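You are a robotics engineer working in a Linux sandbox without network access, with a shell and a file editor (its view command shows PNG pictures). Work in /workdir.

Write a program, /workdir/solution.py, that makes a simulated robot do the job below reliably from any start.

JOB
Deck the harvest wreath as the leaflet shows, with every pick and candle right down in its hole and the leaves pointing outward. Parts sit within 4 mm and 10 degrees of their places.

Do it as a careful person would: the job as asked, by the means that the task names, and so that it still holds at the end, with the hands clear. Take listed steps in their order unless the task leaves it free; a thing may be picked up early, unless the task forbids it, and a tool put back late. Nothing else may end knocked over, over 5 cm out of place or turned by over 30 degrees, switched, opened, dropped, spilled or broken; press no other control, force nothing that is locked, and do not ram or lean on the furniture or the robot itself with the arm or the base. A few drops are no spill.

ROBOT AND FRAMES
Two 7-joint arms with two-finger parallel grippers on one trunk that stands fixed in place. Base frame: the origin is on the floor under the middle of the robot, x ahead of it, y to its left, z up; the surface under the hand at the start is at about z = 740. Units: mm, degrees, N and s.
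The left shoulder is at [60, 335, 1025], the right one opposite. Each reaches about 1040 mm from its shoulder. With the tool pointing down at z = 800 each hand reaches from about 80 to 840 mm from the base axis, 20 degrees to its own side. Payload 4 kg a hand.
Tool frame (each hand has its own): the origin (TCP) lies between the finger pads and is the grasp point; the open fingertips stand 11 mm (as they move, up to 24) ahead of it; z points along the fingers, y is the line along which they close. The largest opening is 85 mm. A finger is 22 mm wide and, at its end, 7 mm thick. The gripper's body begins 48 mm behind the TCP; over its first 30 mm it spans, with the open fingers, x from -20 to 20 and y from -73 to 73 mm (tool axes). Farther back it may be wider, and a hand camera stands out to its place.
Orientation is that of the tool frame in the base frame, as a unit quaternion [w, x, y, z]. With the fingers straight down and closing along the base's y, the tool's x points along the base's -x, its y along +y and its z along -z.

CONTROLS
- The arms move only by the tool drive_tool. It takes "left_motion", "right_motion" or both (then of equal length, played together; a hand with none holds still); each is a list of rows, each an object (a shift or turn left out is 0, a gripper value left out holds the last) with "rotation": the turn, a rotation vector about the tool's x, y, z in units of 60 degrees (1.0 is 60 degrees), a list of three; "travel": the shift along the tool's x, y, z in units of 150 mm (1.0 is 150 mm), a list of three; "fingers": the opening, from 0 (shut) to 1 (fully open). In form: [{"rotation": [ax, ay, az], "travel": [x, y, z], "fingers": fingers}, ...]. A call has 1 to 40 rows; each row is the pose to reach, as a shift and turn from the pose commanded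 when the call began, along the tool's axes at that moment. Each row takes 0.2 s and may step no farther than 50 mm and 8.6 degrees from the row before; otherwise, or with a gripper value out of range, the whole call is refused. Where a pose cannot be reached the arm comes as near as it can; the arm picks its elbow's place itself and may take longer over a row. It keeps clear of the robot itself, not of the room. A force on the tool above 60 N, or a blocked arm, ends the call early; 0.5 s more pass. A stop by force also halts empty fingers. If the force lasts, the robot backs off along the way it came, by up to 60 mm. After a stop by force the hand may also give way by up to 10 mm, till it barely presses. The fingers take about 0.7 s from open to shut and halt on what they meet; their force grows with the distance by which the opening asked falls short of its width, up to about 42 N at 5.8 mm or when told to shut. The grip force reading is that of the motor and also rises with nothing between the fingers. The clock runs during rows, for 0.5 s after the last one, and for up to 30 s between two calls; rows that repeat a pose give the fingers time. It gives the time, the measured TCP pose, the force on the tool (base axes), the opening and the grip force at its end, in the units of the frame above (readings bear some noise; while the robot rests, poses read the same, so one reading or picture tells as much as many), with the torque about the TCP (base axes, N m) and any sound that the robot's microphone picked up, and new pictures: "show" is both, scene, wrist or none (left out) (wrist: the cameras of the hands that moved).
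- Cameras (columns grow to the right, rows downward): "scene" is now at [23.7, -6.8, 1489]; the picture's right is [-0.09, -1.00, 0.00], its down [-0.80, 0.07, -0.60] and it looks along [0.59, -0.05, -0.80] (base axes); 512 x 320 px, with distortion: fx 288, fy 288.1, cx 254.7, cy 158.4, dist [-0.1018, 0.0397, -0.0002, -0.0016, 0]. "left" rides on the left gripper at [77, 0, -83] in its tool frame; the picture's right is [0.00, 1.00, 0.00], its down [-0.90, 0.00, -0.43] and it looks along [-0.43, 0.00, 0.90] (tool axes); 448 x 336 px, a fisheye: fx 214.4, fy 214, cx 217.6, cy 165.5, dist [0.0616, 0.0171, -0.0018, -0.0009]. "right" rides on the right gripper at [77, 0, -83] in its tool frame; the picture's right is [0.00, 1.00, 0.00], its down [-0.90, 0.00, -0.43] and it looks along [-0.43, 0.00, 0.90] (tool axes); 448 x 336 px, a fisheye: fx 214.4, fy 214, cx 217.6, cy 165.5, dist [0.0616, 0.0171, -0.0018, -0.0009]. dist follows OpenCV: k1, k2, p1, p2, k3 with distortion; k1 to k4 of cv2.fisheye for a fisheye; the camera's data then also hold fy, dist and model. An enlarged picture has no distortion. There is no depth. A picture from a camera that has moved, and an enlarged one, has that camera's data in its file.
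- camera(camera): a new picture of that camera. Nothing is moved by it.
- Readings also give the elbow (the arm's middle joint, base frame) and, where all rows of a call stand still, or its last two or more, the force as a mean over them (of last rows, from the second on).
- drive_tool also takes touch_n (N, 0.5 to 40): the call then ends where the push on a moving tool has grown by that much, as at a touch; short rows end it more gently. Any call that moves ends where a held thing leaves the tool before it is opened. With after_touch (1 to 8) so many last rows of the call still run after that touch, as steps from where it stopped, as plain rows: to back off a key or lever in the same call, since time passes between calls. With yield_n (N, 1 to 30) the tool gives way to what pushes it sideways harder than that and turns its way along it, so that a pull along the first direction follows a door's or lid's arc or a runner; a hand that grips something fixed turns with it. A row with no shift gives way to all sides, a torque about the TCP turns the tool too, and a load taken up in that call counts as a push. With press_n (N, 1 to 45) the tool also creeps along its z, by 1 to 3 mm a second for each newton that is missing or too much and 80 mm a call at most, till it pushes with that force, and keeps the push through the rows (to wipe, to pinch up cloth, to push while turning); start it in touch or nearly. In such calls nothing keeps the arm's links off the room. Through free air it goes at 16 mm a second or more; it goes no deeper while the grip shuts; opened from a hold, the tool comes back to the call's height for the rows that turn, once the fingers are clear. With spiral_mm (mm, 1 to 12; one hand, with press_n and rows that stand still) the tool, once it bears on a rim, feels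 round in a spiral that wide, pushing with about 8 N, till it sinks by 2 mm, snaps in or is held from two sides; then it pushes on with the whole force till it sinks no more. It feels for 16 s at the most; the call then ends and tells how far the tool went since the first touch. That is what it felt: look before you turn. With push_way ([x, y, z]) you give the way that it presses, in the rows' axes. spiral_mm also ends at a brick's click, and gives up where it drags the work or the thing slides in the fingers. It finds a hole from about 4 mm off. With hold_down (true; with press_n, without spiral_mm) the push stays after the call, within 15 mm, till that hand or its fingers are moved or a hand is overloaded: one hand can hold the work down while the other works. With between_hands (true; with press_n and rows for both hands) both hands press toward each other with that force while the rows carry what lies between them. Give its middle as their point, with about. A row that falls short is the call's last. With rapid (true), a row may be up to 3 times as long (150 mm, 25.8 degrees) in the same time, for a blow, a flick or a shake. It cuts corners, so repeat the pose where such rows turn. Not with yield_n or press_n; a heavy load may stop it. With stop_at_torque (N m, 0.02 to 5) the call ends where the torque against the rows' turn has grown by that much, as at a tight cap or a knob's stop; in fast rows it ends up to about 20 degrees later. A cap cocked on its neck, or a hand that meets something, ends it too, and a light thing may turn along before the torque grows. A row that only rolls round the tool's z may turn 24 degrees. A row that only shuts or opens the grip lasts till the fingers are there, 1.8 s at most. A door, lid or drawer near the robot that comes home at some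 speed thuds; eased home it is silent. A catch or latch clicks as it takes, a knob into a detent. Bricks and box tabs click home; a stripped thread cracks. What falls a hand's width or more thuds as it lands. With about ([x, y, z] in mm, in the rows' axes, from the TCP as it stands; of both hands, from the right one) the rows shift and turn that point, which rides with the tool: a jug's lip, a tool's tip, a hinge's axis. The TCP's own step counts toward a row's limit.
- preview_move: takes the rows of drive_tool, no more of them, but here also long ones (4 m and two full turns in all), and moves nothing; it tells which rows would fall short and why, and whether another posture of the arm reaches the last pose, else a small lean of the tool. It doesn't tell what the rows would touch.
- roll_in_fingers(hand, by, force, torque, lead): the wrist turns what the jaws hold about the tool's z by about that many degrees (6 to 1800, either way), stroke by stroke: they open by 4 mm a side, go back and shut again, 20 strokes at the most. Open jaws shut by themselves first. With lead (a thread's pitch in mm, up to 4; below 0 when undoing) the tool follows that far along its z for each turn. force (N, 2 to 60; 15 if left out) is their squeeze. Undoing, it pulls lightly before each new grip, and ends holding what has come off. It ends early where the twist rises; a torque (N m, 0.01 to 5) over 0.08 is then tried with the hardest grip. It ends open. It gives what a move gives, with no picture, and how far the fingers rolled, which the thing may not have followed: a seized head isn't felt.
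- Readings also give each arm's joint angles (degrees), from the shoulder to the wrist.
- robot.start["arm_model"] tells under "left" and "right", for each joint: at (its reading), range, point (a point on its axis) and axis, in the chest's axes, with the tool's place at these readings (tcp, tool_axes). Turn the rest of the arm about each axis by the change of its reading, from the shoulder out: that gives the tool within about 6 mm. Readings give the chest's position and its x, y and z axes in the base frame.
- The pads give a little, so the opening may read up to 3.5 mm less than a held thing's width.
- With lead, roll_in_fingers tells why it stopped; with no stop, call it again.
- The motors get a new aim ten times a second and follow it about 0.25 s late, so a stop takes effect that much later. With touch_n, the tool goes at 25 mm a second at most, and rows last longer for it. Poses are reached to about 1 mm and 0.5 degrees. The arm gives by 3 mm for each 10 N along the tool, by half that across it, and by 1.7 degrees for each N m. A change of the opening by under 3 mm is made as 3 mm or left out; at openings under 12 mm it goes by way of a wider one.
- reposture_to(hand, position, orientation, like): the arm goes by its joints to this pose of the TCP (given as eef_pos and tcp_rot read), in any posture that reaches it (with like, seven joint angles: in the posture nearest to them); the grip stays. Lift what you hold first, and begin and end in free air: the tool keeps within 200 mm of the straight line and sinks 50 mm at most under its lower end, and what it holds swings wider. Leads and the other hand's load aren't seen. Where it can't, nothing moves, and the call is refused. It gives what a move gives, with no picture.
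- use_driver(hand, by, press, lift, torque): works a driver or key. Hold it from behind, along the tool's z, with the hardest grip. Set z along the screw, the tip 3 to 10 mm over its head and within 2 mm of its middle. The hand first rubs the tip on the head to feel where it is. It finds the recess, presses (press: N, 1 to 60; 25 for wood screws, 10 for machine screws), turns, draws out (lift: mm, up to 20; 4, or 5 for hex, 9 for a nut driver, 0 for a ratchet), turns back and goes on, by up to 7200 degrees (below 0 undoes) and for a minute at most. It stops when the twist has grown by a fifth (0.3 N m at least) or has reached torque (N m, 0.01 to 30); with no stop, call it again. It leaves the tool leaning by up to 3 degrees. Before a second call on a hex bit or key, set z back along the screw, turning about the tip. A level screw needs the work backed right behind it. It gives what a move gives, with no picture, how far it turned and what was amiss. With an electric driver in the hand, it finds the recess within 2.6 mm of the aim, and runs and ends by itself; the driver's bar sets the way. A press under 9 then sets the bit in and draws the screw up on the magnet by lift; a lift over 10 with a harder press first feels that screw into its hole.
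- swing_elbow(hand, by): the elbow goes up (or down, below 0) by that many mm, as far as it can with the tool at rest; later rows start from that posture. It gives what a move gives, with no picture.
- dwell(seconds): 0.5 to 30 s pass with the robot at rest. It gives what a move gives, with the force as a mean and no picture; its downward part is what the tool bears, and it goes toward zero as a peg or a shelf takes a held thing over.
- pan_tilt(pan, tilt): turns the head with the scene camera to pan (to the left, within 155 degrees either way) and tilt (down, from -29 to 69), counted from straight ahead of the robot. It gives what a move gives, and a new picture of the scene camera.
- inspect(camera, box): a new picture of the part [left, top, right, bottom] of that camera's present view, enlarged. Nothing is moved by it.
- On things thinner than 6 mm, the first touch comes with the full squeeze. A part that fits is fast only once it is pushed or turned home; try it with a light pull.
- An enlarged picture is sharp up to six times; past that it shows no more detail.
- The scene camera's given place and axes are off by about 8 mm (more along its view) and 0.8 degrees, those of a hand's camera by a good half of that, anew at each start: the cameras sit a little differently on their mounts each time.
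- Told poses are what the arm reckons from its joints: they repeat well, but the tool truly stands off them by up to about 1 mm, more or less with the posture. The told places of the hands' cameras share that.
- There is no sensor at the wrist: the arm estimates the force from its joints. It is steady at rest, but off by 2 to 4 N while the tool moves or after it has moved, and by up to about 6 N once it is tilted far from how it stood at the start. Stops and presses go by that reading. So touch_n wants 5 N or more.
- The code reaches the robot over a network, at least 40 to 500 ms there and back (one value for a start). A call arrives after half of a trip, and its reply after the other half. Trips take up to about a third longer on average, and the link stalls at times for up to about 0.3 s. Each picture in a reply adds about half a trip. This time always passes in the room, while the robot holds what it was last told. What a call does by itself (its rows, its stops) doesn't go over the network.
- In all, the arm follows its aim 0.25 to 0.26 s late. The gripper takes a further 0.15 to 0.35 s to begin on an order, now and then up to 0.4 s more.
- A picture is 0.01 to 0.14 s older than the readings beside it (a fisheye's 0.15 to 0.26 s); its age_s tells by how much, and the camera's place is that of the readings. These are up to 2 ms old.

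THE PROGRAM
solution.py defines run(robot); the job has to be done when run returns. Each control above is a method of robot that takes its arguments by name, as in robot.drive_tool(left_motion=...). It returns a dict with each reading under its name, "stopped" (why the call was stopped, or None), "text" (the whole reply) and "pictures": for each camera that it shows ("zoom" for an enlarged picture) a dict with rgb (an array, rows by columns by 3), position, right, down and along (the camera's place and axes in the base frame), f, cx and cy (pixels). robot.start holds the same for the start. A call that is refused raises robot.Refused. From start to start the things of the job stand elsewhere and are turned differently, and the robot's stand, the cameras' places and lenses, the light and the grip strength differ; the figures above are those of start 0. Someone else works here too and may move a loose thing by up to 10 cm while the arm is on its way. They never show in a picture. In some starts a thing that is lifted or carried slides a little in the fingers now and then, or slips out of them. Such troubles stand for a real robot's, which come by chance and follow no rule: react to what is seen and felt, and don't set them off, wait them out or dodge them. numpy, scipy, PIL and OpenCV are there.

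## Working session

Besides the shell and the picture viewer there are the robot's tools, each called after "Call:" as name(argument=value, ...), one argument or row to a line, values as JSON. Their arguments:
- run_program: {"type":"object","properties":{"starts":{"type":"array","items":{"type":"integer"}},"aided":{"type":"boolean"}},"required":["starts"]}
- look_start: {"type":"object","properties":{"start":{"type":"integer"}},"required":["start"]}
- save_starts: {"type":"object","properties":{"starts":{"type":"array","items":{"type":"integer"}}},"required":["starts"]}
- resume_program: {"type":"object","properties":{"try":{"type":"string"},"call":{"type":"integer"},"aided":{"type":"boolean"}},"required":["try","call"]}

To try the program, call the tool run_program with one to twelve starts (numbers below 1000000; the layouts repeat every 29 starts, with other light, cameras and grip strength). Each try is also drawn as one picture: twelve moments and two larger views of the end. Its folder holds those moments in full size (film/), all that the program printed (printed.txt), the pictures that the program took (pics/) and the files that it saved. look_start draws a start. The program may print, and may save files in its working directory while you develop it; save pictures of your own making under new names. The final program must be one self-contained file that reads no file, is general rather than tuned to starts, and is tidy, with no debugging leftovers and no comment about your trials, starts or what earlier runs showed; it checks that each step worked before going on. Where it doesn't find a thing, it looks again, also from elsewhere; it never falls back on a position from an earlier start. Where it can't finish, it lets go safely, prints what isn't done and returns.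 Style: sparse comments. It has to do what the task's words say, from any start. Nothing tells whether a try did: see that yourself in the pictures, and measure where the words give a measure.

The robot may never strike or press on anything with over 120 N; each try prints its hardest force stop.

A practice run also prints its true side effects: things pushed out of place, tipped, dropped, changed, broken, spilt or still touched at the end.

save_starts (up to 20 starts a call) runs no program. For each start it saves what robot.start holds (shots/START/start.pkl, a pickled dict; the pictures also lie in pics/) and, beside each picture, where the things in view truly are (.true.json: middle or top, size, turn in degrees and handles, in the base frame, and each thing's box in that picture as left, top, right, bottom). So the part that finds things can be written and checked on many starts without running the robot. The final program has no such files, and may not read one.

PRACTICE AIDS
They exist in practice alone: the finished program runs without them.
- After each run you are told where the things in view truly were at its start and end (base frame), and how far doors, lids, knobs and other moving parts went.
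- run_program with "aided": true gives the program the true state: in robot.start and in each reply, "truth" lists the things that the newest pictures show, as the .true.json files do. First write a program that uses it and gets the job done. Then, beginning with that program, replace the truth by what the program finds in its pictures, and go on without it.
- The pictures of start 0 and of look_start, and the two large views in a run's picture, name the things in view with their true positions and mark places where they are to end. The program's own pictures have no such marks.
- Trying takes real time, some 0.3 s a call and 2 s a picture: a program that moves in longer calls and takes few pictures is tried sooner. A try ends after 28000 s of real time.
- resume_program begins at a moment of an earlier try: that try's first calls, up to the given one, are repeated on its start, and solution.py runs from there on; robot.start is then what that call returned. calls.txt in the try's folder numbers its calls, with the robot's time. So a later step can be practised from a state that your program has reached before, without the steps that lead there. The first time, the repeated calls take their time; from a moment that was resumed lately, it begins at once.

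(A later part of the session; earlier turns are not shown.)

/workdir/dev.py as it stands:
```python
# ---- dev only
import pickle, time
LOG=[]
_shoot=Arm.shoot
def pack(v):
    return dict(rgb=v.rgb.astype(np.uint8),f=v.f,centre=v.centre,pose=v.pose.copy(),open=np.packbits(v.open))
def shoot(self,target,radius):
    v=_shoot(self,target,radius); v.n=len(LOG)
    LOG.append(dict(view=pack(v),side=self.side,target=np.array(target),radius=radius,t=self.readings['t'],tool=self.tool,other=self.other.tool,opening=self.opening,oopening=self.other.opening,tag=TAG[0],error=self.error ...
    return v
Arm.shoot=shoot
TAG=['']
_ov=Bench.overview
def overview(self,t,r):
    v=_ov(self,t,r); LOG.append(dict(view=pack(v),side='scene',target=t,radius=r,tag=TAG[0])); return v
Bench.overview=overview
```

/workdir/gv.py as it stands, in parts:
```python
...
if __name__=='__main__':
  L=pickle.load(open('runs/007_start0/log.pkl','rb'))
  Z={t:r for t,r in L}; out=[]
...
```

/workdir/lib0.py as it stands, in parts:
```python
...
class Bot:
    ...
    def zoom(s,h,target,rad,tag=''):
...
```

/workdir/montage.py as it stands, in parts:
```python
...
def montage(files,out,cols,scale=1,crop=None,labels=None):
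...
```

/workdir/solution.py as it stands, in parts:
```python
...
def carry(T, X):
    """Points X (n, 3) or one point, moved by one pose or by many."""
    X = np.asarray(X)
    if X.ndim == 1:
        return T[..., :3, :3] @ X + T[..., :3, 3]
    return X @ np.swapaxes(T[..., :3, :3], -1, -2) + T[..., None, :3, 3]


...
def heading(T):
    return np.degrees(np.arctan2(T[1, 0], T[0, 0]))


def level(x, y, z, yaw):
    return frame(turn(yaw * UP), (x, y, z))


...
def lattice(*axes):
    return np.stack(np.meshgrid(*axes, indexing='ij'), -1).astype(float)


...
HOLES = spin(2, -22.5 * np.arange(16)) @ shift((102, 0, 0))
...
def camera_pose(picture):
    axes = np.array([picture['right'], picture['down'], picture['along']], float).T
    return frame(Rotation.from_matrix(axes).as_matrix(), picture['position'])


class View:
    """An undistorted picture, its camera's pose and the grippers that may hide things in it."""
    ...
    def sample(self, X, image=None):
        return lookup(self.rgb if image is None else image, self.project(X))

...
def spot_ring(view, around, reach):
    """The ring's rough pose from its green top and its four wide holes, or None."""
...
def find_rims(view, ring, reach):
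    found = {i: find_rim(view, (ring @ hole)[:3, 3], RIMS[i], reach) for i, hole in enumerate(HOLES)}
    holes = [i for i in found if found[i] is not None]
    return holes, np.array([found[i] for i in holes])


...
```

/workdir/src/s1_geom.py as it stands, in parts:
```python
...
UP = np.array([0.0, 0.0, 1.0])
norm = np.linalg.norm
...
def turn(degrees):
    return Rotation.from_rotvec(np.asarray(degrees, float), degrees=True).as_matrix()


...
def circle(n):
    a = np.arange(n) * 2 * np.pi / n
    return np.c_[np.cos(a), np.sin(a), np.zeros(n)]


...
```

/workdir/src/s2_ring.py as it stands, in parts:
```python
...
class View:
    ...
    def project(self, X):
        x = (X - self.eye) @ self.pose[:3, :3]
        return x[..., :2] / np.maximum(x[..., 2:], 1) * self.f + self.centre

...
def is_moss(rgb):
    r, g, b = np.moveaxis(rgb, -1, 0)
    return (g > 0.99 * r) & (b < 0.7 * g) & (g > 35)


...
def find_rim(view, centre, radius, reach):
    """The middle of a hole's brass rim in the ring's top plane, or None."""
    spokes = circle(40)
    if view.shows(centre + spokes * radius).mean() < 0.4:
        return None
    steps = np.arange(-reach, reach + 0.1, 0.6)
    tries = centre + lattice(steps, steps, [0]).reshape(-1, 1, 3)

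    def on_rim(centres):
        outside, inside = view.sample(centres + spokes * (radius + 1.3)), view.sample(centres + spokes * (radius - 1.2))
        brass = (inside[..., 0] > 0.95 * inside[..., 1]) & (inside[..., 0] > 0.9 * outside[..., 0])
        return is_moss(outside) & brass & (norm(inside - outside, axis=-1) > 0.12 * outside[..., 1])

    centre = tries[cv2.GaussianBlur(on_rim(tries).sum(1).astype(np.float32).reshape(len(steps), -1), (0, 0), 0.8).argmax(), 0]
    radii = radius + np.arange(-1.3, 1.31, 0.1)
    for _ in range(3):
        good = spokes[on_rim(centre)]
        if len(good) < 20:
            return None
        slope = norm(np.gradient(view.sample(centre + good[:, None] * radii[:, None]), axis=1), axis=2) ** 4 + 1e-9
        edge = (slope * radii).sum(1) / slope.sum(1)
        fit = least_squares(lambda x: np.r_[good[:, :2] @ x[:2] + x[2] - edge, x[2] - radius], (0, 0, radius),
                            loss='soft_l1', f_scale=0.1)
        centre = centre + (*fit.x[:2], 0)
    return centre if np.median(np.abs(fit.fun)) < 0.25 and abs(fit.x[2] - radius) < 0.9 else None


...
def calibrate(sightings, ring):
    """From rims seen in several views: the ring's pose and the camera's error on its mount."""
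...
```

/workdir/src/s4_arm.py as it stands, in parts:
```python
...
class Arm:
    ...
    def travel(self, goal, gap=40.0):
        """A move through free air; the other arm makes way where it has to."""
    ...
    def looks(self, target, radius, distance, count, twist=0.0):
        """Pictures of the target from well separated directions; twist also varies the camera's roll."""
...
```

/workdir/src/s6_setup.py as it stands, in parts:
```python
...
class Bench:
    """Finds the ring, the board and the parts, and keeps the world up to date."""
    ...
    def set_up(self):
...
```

```bash
cd /workdir && ls runs/008_start29 runs/008_start29/pics | head -60; cat runs/008_start29/calls.txt | cut -c1-150 | head -50; cat montage.py; python3 -c "
from montage import montage
import glob
montage(sorted(glob.glob('runs/008_start29/pics/*zoom*.png')),'v/a.png',5,0.7)
montage(sorted(glob.glob('runs/008_start30/pics/*zoom*.png')),'v/b.png',5,0.7)
"
```

```text
runs/008_start29:
calls.txt
film
film.png
pics
printed.txt
solution.py

runs/008_start29/pics:
000_left.json
000_left.png
000_right.json
000_right.png
000_scene.json
000_scene.png
001_zoom.json
001_zoom.png
007_zoom.json
007_zoom.png
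011_zoom.json
011_zoom.png
015_zoom.json
015_zoom.png
020_zoom.json
020_zoom.png
025_zoom.json
025_zoom.png
029_zoom.json
029_zoom.png
033_zoom.json
033_zoom.png
039_zoom.json
039_zoom.png
043_zoom.json
043_zoom.png
047_zoom.json
047_zoom.png
051_zoom.json
051_zoom.png
055_zoom.json
055_zoom.png
1 0.1 s inspect
2 2.2 s drive_tool
3 4.1 s drive_tool
4 6.3 s reposture_to
5 7.5 s dwell
6 7.7 s inspect
7 13.8 s reposture_to
8 15.1 s dwell
9 15.2 s inspect
10 20.9 s reposture_to
11 22.1 s dwell
12 22.3 s inspect
13 28.7 s reposture_to
14 30.1 s reposture_to
15 31.4 s dwell
16 31.6 s inspect
17 34.2 s reposture_to
18 37.1 s reposture_to
19 38.3 s dwell
20 38.5 s inspect
21 44.6 s reposture_to
22 45.8 s dwell
23 46.0 s inspect
24 51.6 s reposture_to
25 52.8 s dwell
26 53.0 s inspect
27 58.7 s reposture_to
28 65.2 s reposture_to
29 66.4 s dwell
30 66.6 s inspect
31 71.3 s reposture_to
32 72.5 s dwell
33 72.8 s inspect
34 76.4 s reposture_to
35 77.6 s dwell
36 77.8 s inspect
37 84.6 s reposture_to
38 85.8 s dwell
39 86.0 s inspect
40 89.7 s reposture_to
41 90.9 s dwell
42 91.1 s inspect
import sys,cv2,numpy as np
def montage(files,out,cols,scale=1,crop=None,labels=None):
    ims=[]
    for i,f in enumerate(files):
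        im=cv2.imread(f) if isinstance(f,str) else f
        if crop: im=im[crop[1]:crop[3],crop[0]:crop[2]]
        im=cv2.resize(im,None,fx=scale,fy=scale,interpolation=cv2.INTER_CUBIC)
        if labels: cv2.putText(im,str(labels[i]),(3,15),0,0.5,(0,255,255),1)
        ims.append(im)
    h=max(i.shape[0] for i in ims); w=max(i.shape[1] for i in ims)
    rows=(len(ims)+cols-1)//cols
    M=np.zeros((rows*h,cols*w,3),np.uint8)
    for i,im in enumerate(ims):
        M[i//cols*h:i//cols*h+im.shape[0],i%cols*w:i%cols*w+im.shape[1]]=im
    cv2.imwrite(out,M)
```

View /workdir/v/a.png

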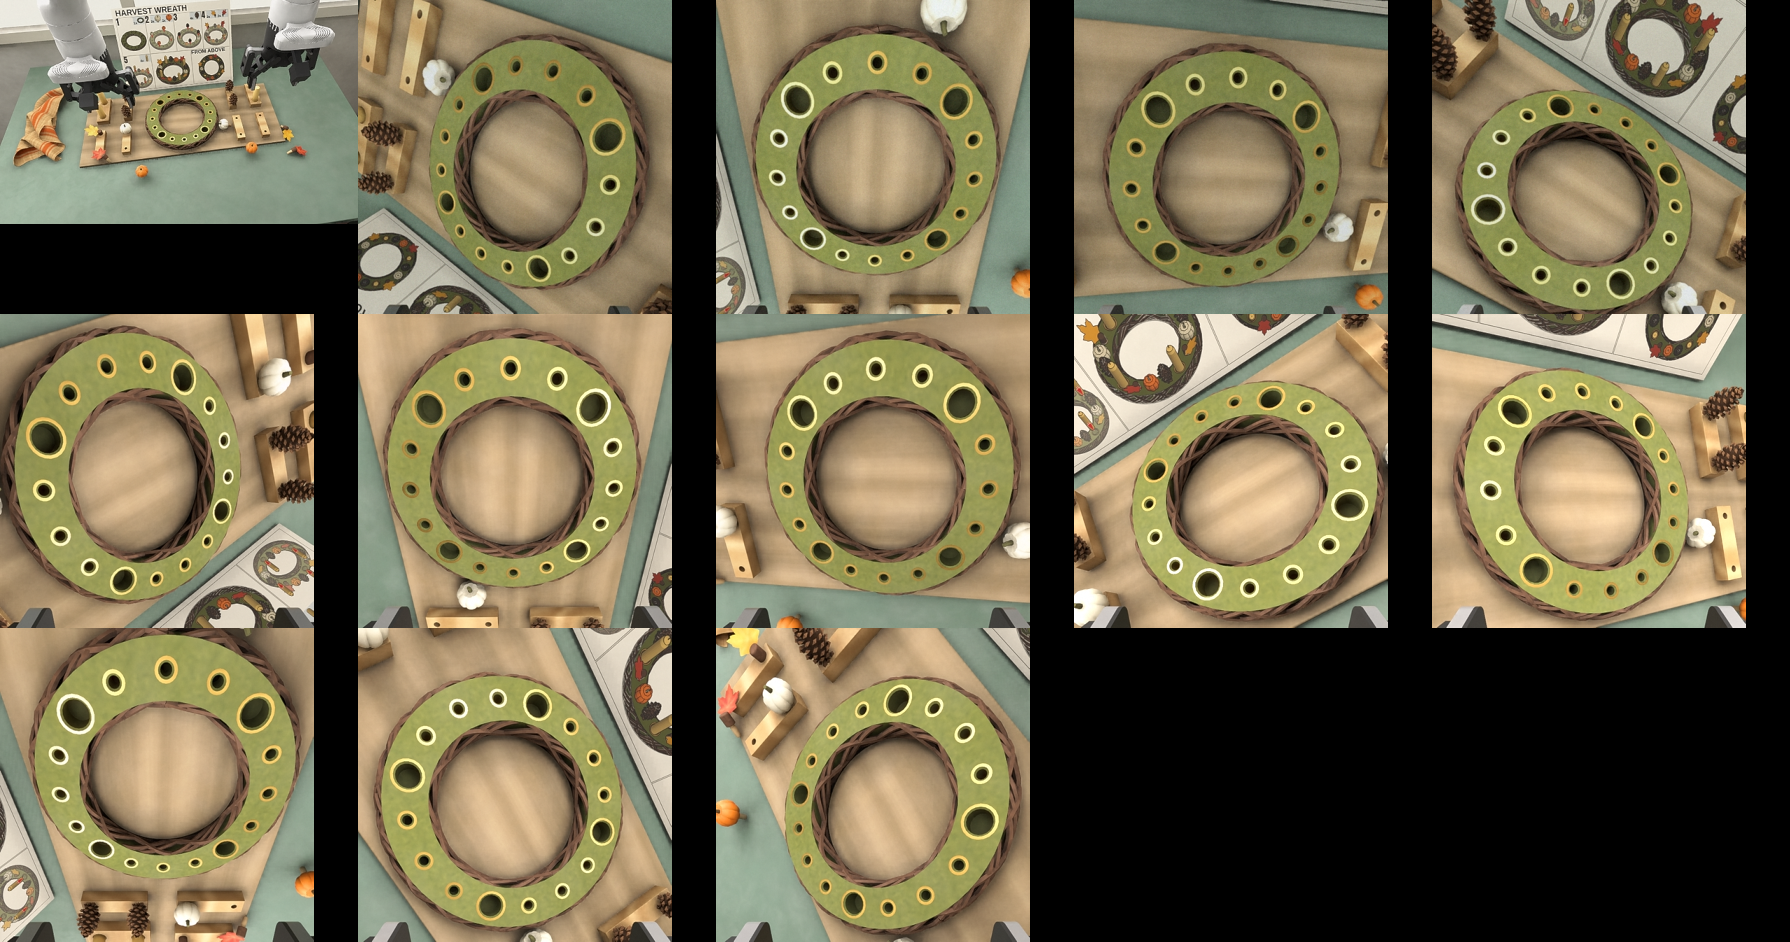

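View /workdir/v/b.png

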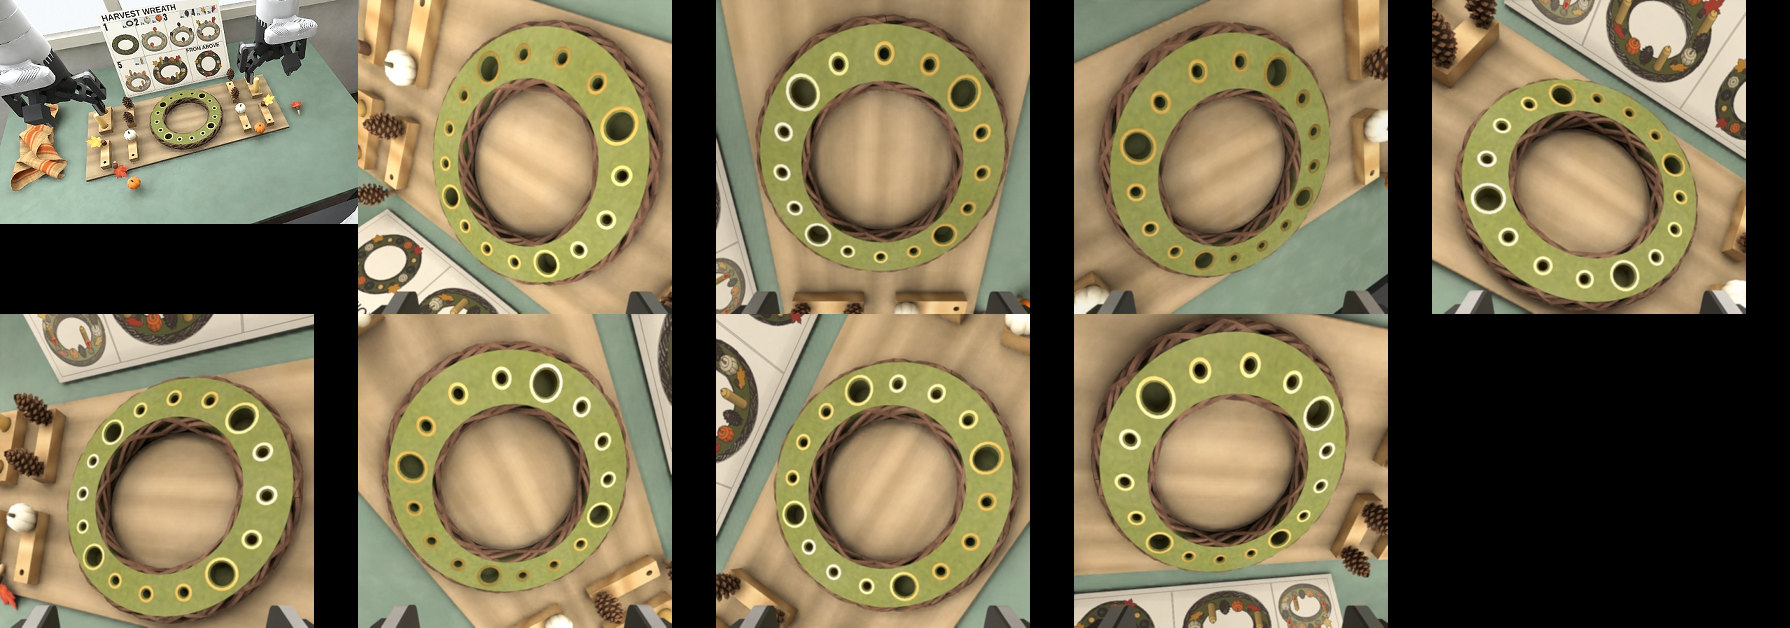

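```bash
cd /workdir && cat runs/008_start29/pics/007_zoom.json; cat > build.sh <<'EOF'
#!/bin/bash
cd /workdir; cat src/s*.py > lib.py; cat lib.py "$@" > solution.py
EOF
chmod +x build.sh; cat src/s*.py > lib.py
cat > ld.py <<'EOF'
import json,cv2,numpy as np,glob,pickle
from lib import *
from montage import montage
def pic(f):
    j=json.load(open(f.replace('.png','.json'))); j['rgb']=cv2.imread(f)[...,::-1].copy(); return j
def view_of(f):
    p=pic(f); return View(p,camera_pose(p))
def unpack(d):
    v=View(dict(rgb=d['rgb'],f=d['f'],cx=d['centre'][0],cy=d['centre'][1]),d['pose'].copy())
    v.open=np.unpackbits(d['open'])[:v.open.size].reshape(v.open.shape); return v
def bgr(a): return np.ascontiguousarray(np.clip(a,0,255).astype(np.uint8)[...,::-1])
EOF
cat > t.py <<'EOF'
from ld import *
ims=[]
for run,ring in (('008_start29',level(607,-6,775,0)),('008_start30',level(603,-7,775,0))):
  fs=sorted(glob.glob(f'runs/{run}/pics/*zoom.png'))[1:]
  for f in fs[::2]:
    v=view_of(f); r=spot_ring(v,ring[:3,3],40)
    h,c=find_rims(v,r,6); print(f,np.round(r[:3,3]),heading(r),len(h))
    for i in range(16):
        s=np.arange(-22,22,0.4)
        X=carry(r@HOLES[i],lattice(s,s,[0]).reshape(-1,3)).reshape(len(s),len(s),3)
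        ims.append(bgr(v.sample(X)))
montage(ims,'v/a.png',16)
EOF
python3 t.py
```

```text
{"position": [532.7, 137.6, 1029.2], "right": [-0.358, 0.7669, -0.5326], "down": [0.8111, 0.538, 0.2295], "along": [0.4625, -0.3499, -0.8147], "f": 406.5, "cx": 222.7, "cy": 343.8, "age_s": 0.201}runs/008_start29/pics/007_zoom.png [617.  -4. 775.] 0.0 15
runs/008_start29/pics/015_zoom.png [597.  -2. 775.] -0.5 15
runs/008_start29/pics/025_zoom.png [605.  -2. 775.] 0.0 1
runs/008_start29/pics/033_zoom.png [611.  -8. 775.] 0.5 3
runs/008_start29/pics/043_zoom.png [609.  -8. 775.] 0.5 3
runs/008_start29/pics/051_zoom.png [609.  -4. 775.] 0.5 2
runs/008_start30/pics/007_zoom.png [601.  -3. 775.] -0.5 5
runs/008_start30/pics/015_zoom.png [601.  -9. 775.] -0.5 3
runs/008_start30/pics/027_zoom.png [603.  -9. 775.] -0.5 3
runs/008_start30/pics/034_zoom.png [601.  -7. 775.] -0.5 3
```

View /workdir/v/a.png

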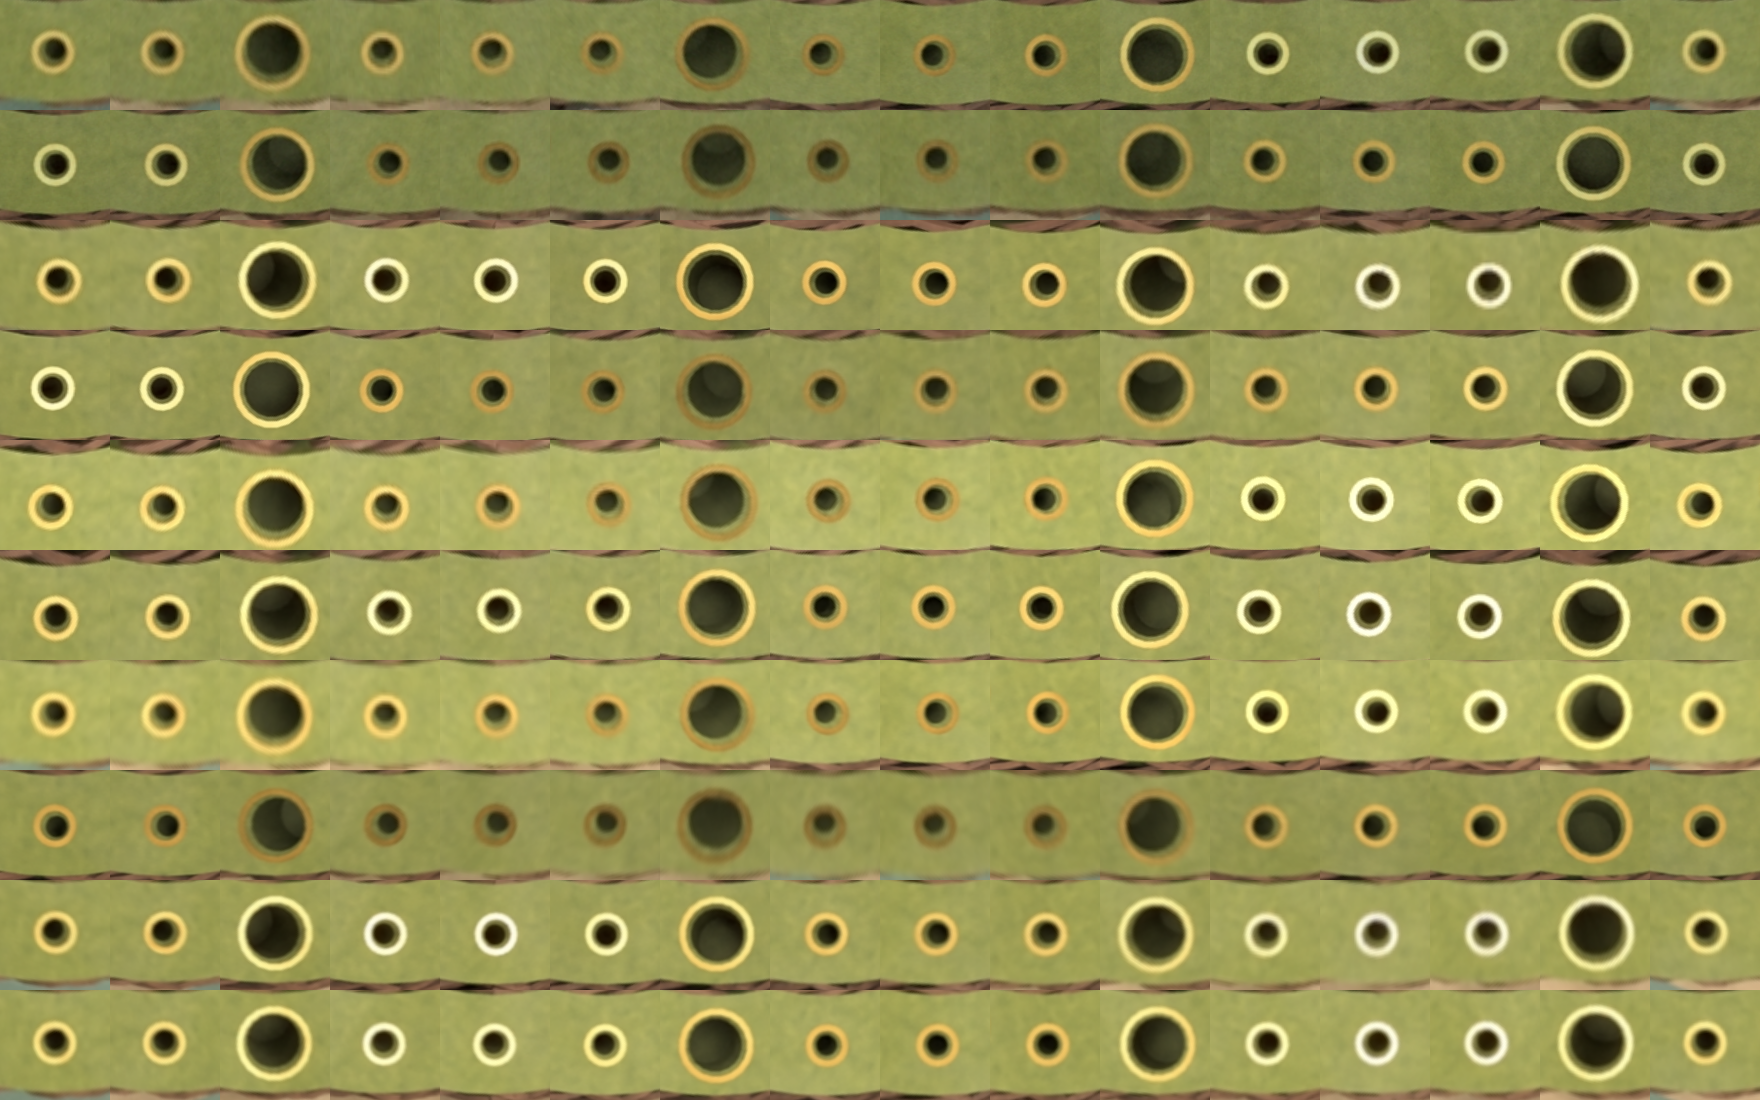

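```bash
cd /workdir && python3 - <<'EOF'
import re
s=open('src/s2_ring.py').read()
s=s.replace("return (g > 0.99 * r) & (b < 0.7 * g) & (g > 35)","return (r < 1.1 * g) & (r > 0.7 * g) & (b < 0.72 * g) & (g > 35)")
old=s[s.index("    def on_rim(centres):"):s.index("    centre = tries[cv2")]
new='''    def on_rim(centres):
        outside, inside = view.sample(centres + spokes * (radius + 1.6)), view.sample(centres + spokes * (radius - 1.1))
        step = (inside - outside) / (outside[..., 1:2] + 10)
        brass = (step[..., 0] - step[..., 1] > 0.06) | (step[..., 0] > 0.15)
        return is_moss(outside) & brass & (step[..., 0] > -0.2)

'''
s=s.replace(old,new)
s=s.replace("radii = radius + np.arange(-1.3, 1.31, 0.1)","radii = radius + np.arange(-1.1, 1.51, 0.1)")
open('src/s2_ring.py','w').write(s)
EOF
./build.sh; cat > t.py <<'EOF'
from ld import *
for run,ring in (('008_start29',level(607,-6,775,0)),('008_start30',level(603,-7,775,0))):
  fs=sorted(glob.glob(f'runs/{run}/pics/*zoom.png'))[1:]
  S=[]
  for f in fs:
    v=view_of(f); r=spot_ring(v,ring[:3,3],40)
    h,c=find_rims(v,r,6); 
    # homography residual
    P=HOLES[h][:,:2,3]; H,_=cv2.findHomography(P,c[:,:2]); e=cv2.perspectiveTransform(P[None],H)[0]-c[:,:2]
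    moss=np.median(v.sample(carry(r,circle(16)@turn((0,0,11.25))*102)),0); wood=np.median(v.sample(carry(r,circle(30)*40-UP*26)),0)
    print(f[-12:],np.round(r[:3,3]),heading(r),len(h),'res %.2f %.2f'%(norm(e,axis=1).mean(),norm(e,axis=1).max()),moss.round(),(moss/moss[1]).round(2),wood.round(),(wood/wood[1]).round(2),v.rgb.mean((0,1)).round())
    S.append((v,h,v.project(c)))
  for sub in ([S[:4],S[4:8],S[8:],S[4:]] if '29' in run else [S[:4],S[4:],S]):
    r,e=calibrate(sub,ring); print(r[:3,3].round(2),round(heading(r),2),e[:3,3].round(1),Rotation.from_matrix(e[:3,:3]).as_rotvec(degrees=True).round(2))
EOF
python3 t.py
```

```text
007_zoom.png [617.  -4. 775.] -0.5 16 res 0.04 0.09 [131. 138.  78.] [0.95 1.   0.57] [173. 151. 116.] [1.14 1.   0.77] [132. 123.  90.]
011_zoom.png [609.   4. 775.] -0.5 16 res 0.03 0.06 [139. 146.  82.] [0.95 1.   0.56] [181. 158. 123.] [1.14 1.   0.77] [143. 135.  99.]
015_zoom.png [597.  -2. 775.] 0.0 16 res 0.08 0.27 [127. 133.  74.] [0.95 1.   0.55] [165. 143. 111.] [1.15 1.   0.78] [128. 121.  88.]
020_zoom.png [595.  -6. 775.] -0.5 16 res 0.04 0.12 [138. 145.  82.] [0.95 1.   0.57] [174. 153. 119.] [1.14 1.   0.78] [136. 127.  96.]
025_zoom.png [605.  -2. 775.] 0.5 16 res 0.04 0.10 [152. 155.  87.] [0.98 1.   0.56] [199. 169. 132.] [1.18 1.   0.78] [150. 135.  97.]
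029_zoom.png [609.  -2. 775.] 0.5 16 res 0.06 0.22 [158. 160.  89.] [0.99 1.   0.56] [206. 174. 136.] [1.18 1.   0.78] [160. 145. 105.]
033_zoom.png [611.  -8. 775.] 0.0 16 res 0.05 0.19 [148. 151.  84.] [0.98 1.   0.56] [195. 165. 128.] [1.18 1.   0.77] [153. 139. 100.]
039_zoom.png [607. -10. 775.] 0.0 16 res 0.05 0.20 [172. 174.  99.] [0.99 1.   0.57] [222. 189. 147.] [1.18 1.   0.78] [169. 153. 114.]
043_zoom.png [609.  -8. 775.] 0.5 15 res 0.05 0.19 [177. 180. 103.] [0.99 1.   0.57] [230. 196. 153.] [1.18 1.   0.78] [175. 159. 118.]
047_zoom.png [603. -10. 775.] 0.0 16 res 0.03 0.06 [158. 160.  91.] [0.99 1.   0.57] [205. 175. 138.] [1.17 1.   0.79] [156. 143. 104.]
051_zoom.png [611.  -4. 775.] 0.0 16 res 0.03 0.05 [163. 166.  93.] [0.98 1.   0.56] [211. 179. 139.] [1.18 1.   0.78] [161. 146. 107.]
055_zoom.png [611.  -4. 775.] 0.0 15 res 0.05 0.18 [159. 163.  90.] [0.98 1.   0.55] [209. 177. 136.] [1.18 1.   0.77] [159. 146. 107.]
[606.84  -5.01 775.78] 0.13 [ 1.5 -5.6 -7. ] [ 0.29  0.27 -0.37]
[606.64  -5.85 775.23] 0.3 [-2.3  0.5  6.7] [-0.33 -0.05 -0.09]
[606.64  -6.   775.52] 0.17 [-2.7  0.6  6.6] [-0.33  0.06  0.05]
[606.67  -5.96 775.33] 0.23 [-2.5  0.5  6.7] [-0.33  0.01 -0.01]
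007_zoom.png [601.  -3. 775.] -0.5 16 res 0.05 0.11 [175. 177.  97.] [0.99 1.   0.55] [228. 192. 144.] [1.18 1.   0.75] [174. 156. 111.]
011_zoom.png [601.  -7. 775.] -0.5 16 res 0.02 0.06 [147. 149.  81.] [0.99 1.   0.54] [190. 161. 121.] [1.18 1.   0.75] [150. 137.  97.]
015_zoom.png [601.  -9. 775.] -0.5 16 res 0.08 0.28 [148. 150.  80.] [0.99 1.   0.54] [192. 161. 121.] [1.19 1.   0.75] [146. 134.  95.]
021_zoom.png [605.  -9. 775.] -0.5 16 res 0.07 0.41 [162. 164.  90.] [0.99 1.   0.55] [208. 177. 133.] [1.18 1.   0.75] [159. 144. 106.]
027_zoom.png [603.  -9. 775.] 0.0 16 res 0.02 0.04 [158. 159.  87.] [0.99 1.   0.54] [204. 172. 130.] [1.19 1.   0.76] [156. 141. 103.]
030_zoom.png [605.  -7. 775.] -0.5 16 res 0.05 0.13 [165. 166.  92.] [0.99 1.   0.55] [214. 181. 137.] [1.18 1.   0.76] [165. 151. 108.]
034_zoom.png [601.  -7. 775.] -0.5 16 res 0.02 0.03 [163. 165.  90.] [0.99 1.   0.55] [209. 176. 134.] [1.18 1.   0.76] [162. 147. 106.]
038_zoom.png [603.  -3. 775.] -0.5 16 res 0.03 0.08 [161. 162.  89.] [0.99 1.   0.55] [210. 178. 135.] [1.18 1.   0.76] [158. 142. 101.]
[602.47  -6.38 775.44] -0.48 [-3.9  2.  -0.7] [0.29 0.23 0.08]
[602.59  -6.48 775.15] -0.26 [-3.7  1.9 -0.6] [ 0.31  0.27 -0.13]
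[602.49  -6.42 775.37] -0.38 [-3.8  2.  -0.7] [ 0.3   0.25 -0.01]
```

```bash
cd /workdir && cat > e4.py <<'EOF'
def run(robot):
    b=Bench(robot); TAG[0]='cal'; t0=time.process_time()
    try:
        b.set_up(); w=b.world
        print('ring',np.round(w.ring[:3,3],1),round(heading(w.ring),1),[ (np.round(a.offset[:3,3],1).tolist(),np.round(a.error[:3,3],1).tolist()) for a in b.arms],time.process_time()-t0)
        for arm in b.arms[::-1]:
            for k,(x,y,r) in enumerate([(-125,255,150),(75,225,125)]):
                TAG[0]=f'tile {arm.side} {k}'
                n=len(list(arm.looks(carry(w.board,np.array([x,y*arm.sign,10.])),r,310,3)))
        for a in b.arms: a.travel(a.home)
        TAG[0]='home'; b.overview(w.ring[:3,3],520)
        print('t',b.arms[0].readings['t'],time.process_time()-t0)
    finally:
        pickle.dump(dict(log=LOG,ring=b.world.ring,err=[a.error for a in b.arms],off=[a.offset for a in b.arms]),open('log.pkl','wb'))
EOF
./build.sh dev.py e4.py
```

```text
(no output)
```

Call:
run_program(
  starts=[29,33],
)

```text
start 29: the program ran to its end; ended at 141 s after 69 calls; force stops 0; side effects: none; picture: runs/009_start29/film.png
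truly, at the start (base frame, mm): vine wreath ring middle [607.0, -6.0, 762.0], turned -90.0 degrees; beeswax candle middle [646.0, 269.0, 792.0], turned -90.0 degrees; red leaf pick middle [486.0, 261.0, 763.0], turned -33.0 degrees; orange pumpkin pick middle [410.0, 132.0, 766.0], turned -136.0 degrees; pine cone pick middle [641.0, 184.0, 783.0], turned -90.0 degrees; beeswax candle middle [711.0, 270.0, 792.0], turned -90.0 degrees; yellow leaf pick middle [571.0, 287.0, 779.0], turned 0.0 degrees; white pumpkin pick middle [571.0, 184.0, 777.0], turned -90.0 degrees; pine cone pick middle [711.0, 185.0, 783.0], turned -90.0 degrees; beeswax candle middle [647.0, -281.0, 792.0], turned -90.0 degrees; red leaf pick middle [422.0, -371.0, 745.0], turned 179.0 degrees; orange pumpkin pick middle [444.0, -218.0, 766.0], turned -117.0 degrees; pine cone pick middle [642.0, -196.0, 783.0], turned -90.0 degrees; beeswax candle middle [712.0, -280.0, 792.0], turned -90.0 degrees; yellow leaf pick middle [501.0, -357.0, 745.0], turned 98.0 degrees; white pumpkin pick middle [553.0, -151.0, 764.0], turned -178.0 degrees
truly, at the end (base frame, mm): vine wreath ring middle [607.0, -6.0, 762.0], turned -90.0 degrees; beeswax candle middle [646.0, 269.0, 792.0], turned -90.0 degrees; red leaf pick middle [486.0, 261.0, 763.0], turned -33.0 degrees; orange pumpkin pick middle [410.0, 132.0, 766.0], turned -136.0 degrees; pine cone pick middle [641.0, 184.0, 783.0], turned -90.0 degrees; beeswax candle middle [711.0, 270.0, 792.0], turned -90.0 degrees; yellow leaf pick middle [571.0, 287.0, 779.0], turned 0.0 degrees; white pumpkin pick middle [571.0, 184.0, 777.0], turned -90.0 degrees; pine cone pick middle [711.0, 185.0, 783.0], turned -90.0 degrees; beeswax candle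 middle [647.0, -281.0, 792.0], turned -90.0 degrees; red leaf pick middle [422.0, -371.0, 745.0], turned 179.0 degrees; orange pumpkin pick middle [444.0, -218.0, 766.0], turned -117.0 degrees; pine cone pick middle [642.0, -196.0, 783.0], turned -90.0 degrees; beeswax candle middle [712.0, -280.0, 792.0], turned -90.0 degrees; yellow leaf pick middle [501.0, -357.0, 745.0], turned 98.0 degrees; white pumpkin pick middle [553.0, -151.0, 764.0], turned -178.0 degrees
ring [606.7  -5.5 775.5] 0.2 [([-0.1, -0.5, -0.3], [1.5, -5.5, -7.0]), ([0.1, 0.5, 0.3], [-2.1, 0.7, 6.8])] 1.391736573
t 140.5 1.9430407459999999

start 33: the program ran to its end; ended at 141 s after 70 calls; force stops 0; side effects: none; picture: runs/009_start33/film.png
truly, at the start (base frame, mm): vine wreath ring middle [601.0, -33.0, 762.0], turned 85.0 degrees; beeswax candle middle [645.0, 260.0, 792.0], turned -90.0 degrees; red leaf pick middle [485.0, 311.0, 750.0], turned -2.0 degrees; orange pumpkin pick middle [500.0, 175.0, 777.0], turned -90.0 degrees; pine cone pick middle [640.0, 175.0, 783.0], turned -90.0 degrees; beeswax candle middle [710.0, 260.0, 792.0], turned -90.0 degrees; yellow leaf pick middle [576.0, 313.0, 750.0], turned -18.0 degrees; white pumpkin pick middle [558.0, 204.0, 775.0], turned 131.0 degrees; pine cone pick middle [738.0, 190.0, 781.0], turned 75.0 degrees; beeswax candle middle [645.0, -290.0, 792.0], turned -90.0 degrees; red leaf pick middle [447.0, -380.0, 745.0], turned 125.0 degrees; orange pumpkin pick middle [418.0, -175.0, 766.0], turned -110.0 degrees; pine cone pick middle [640.0, -205.0, 783.0], turned -90.0 degrees; beeswax candle middle [710.0, -290.0, 792.0], turned -90.0 degrees; yellow leaf pick middle [570.0, -308.0, 779.0],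 turned -180.0 degrees; white pumpkin pick middle [570.0, -205.0, 777.0], turned -90.0 degrees
truly, at the end (base frame, mm): vine wreath ring middle [601.0, -33.0, 762.0], turned 85.0 degrees; beeswax candle middle [645.0, 260.0, 792.0], turned -90.0 degrees; red leaf pick middle [485.0, 311.0, 750.0], turned -2.0 degrees; orange pumpkin pick middle [500.0, 175.0, 777.0], turned -90.0 degrees; pine cone pick middle [640.0, 175.0, 783.0], turned -90.0 degrees; beeswax candle middle [710.0, 260.0, 792.0], turned -90.0 degrees; yellow leaf pick middle [576.0, 313.0, 750.0], turned -18.0 degrees; white pumpkin pick middle [558.0, 204.0, 775.0], turned 131.0 degrees; pine cone pick middle [738.0, 190.0, 781.0], turned 75.0 degrees; beeswax candle middle [645.0, -290.0, 792.0], turned -90.0 degrees; red leaf pick middle [447.0, -380.0, 745.0], turned 125.0 degrees; orange pumpkin pick middle [418.0, -175.0, 766.0], turned -110.0 degrees; pine cone pick middle [640.0, -205.0, 783.0], turned -90.0 degrees; beeswax candle middle [710.0, -290.0, 792.0], turned -90.0 degrees; yellow leaf pick middle [570.0, -308.0, 779.0], turned -180.0 degrees; white pumpkin pick middle [570.0, -205.0, 777.0], turned -90.0 degrees
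ring [601.2 -31.9 774.9] -4.5 [([0.0, 0.9, -0.0], [-2.1, 3.9, -2.0]), ([-0.0, -0.9, 0.0], [1.1, 3.1, 4.7])] 1.489036333
t 140.6 2.0539716649999997
```

```bash
cd /workdir; ls -la --time-style=full-iso runs/009*/ | grep -E "film.png|solution|log"; cat > showlog.py <<'EOF'
from ld import *
import sys
L=pickle.load(open(sys.argv[1]+'/log.pkl','rb'))['log']
sel=[l for l in L if (len(sys.argv)<3 or any(l['tag'].startswith(a) for a in sys.argv[2].split(',')))]
montage([bgr(l['view']['rgb']) for l in sel],sys.argv[3] if len(sys.argv)>3 else 'v/a.png',int(sys.argv[4]) if len(sys.argv)>4 else 4,float(sys.argv[5]) if len(sys.argv)>5 else 1,labels=[l['tag']+' '+str(L.index(l)) if 0 else l['tag'] for l in sel])
EOF
python3 showlog.py runs/009_start29 tile,home
```

```text
-rw-r--r--  1 agent agent  1551126 1970-01-01 00:00:00.000000000 +0000 film.png
-rw-r--r--  1 agent agent 13588061 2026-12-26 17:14:44.004703938 +0000 log.pkl
-rw-r--r--  1 agent agent    35028 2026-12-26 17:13:36.280724644 +0000 solution.py
-rw-r--r--  1 agent agent  1473490 1970-01-01 00:00:00.000000000 +0000 film.png
-rw-r--r--  1 agent agent 13588061 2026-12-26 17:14:45.044703982 +0000 log.pkl
-rw-r--r--  1 agent agent    35028 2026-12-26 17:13:36.446834652 +0000 solution.py
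```

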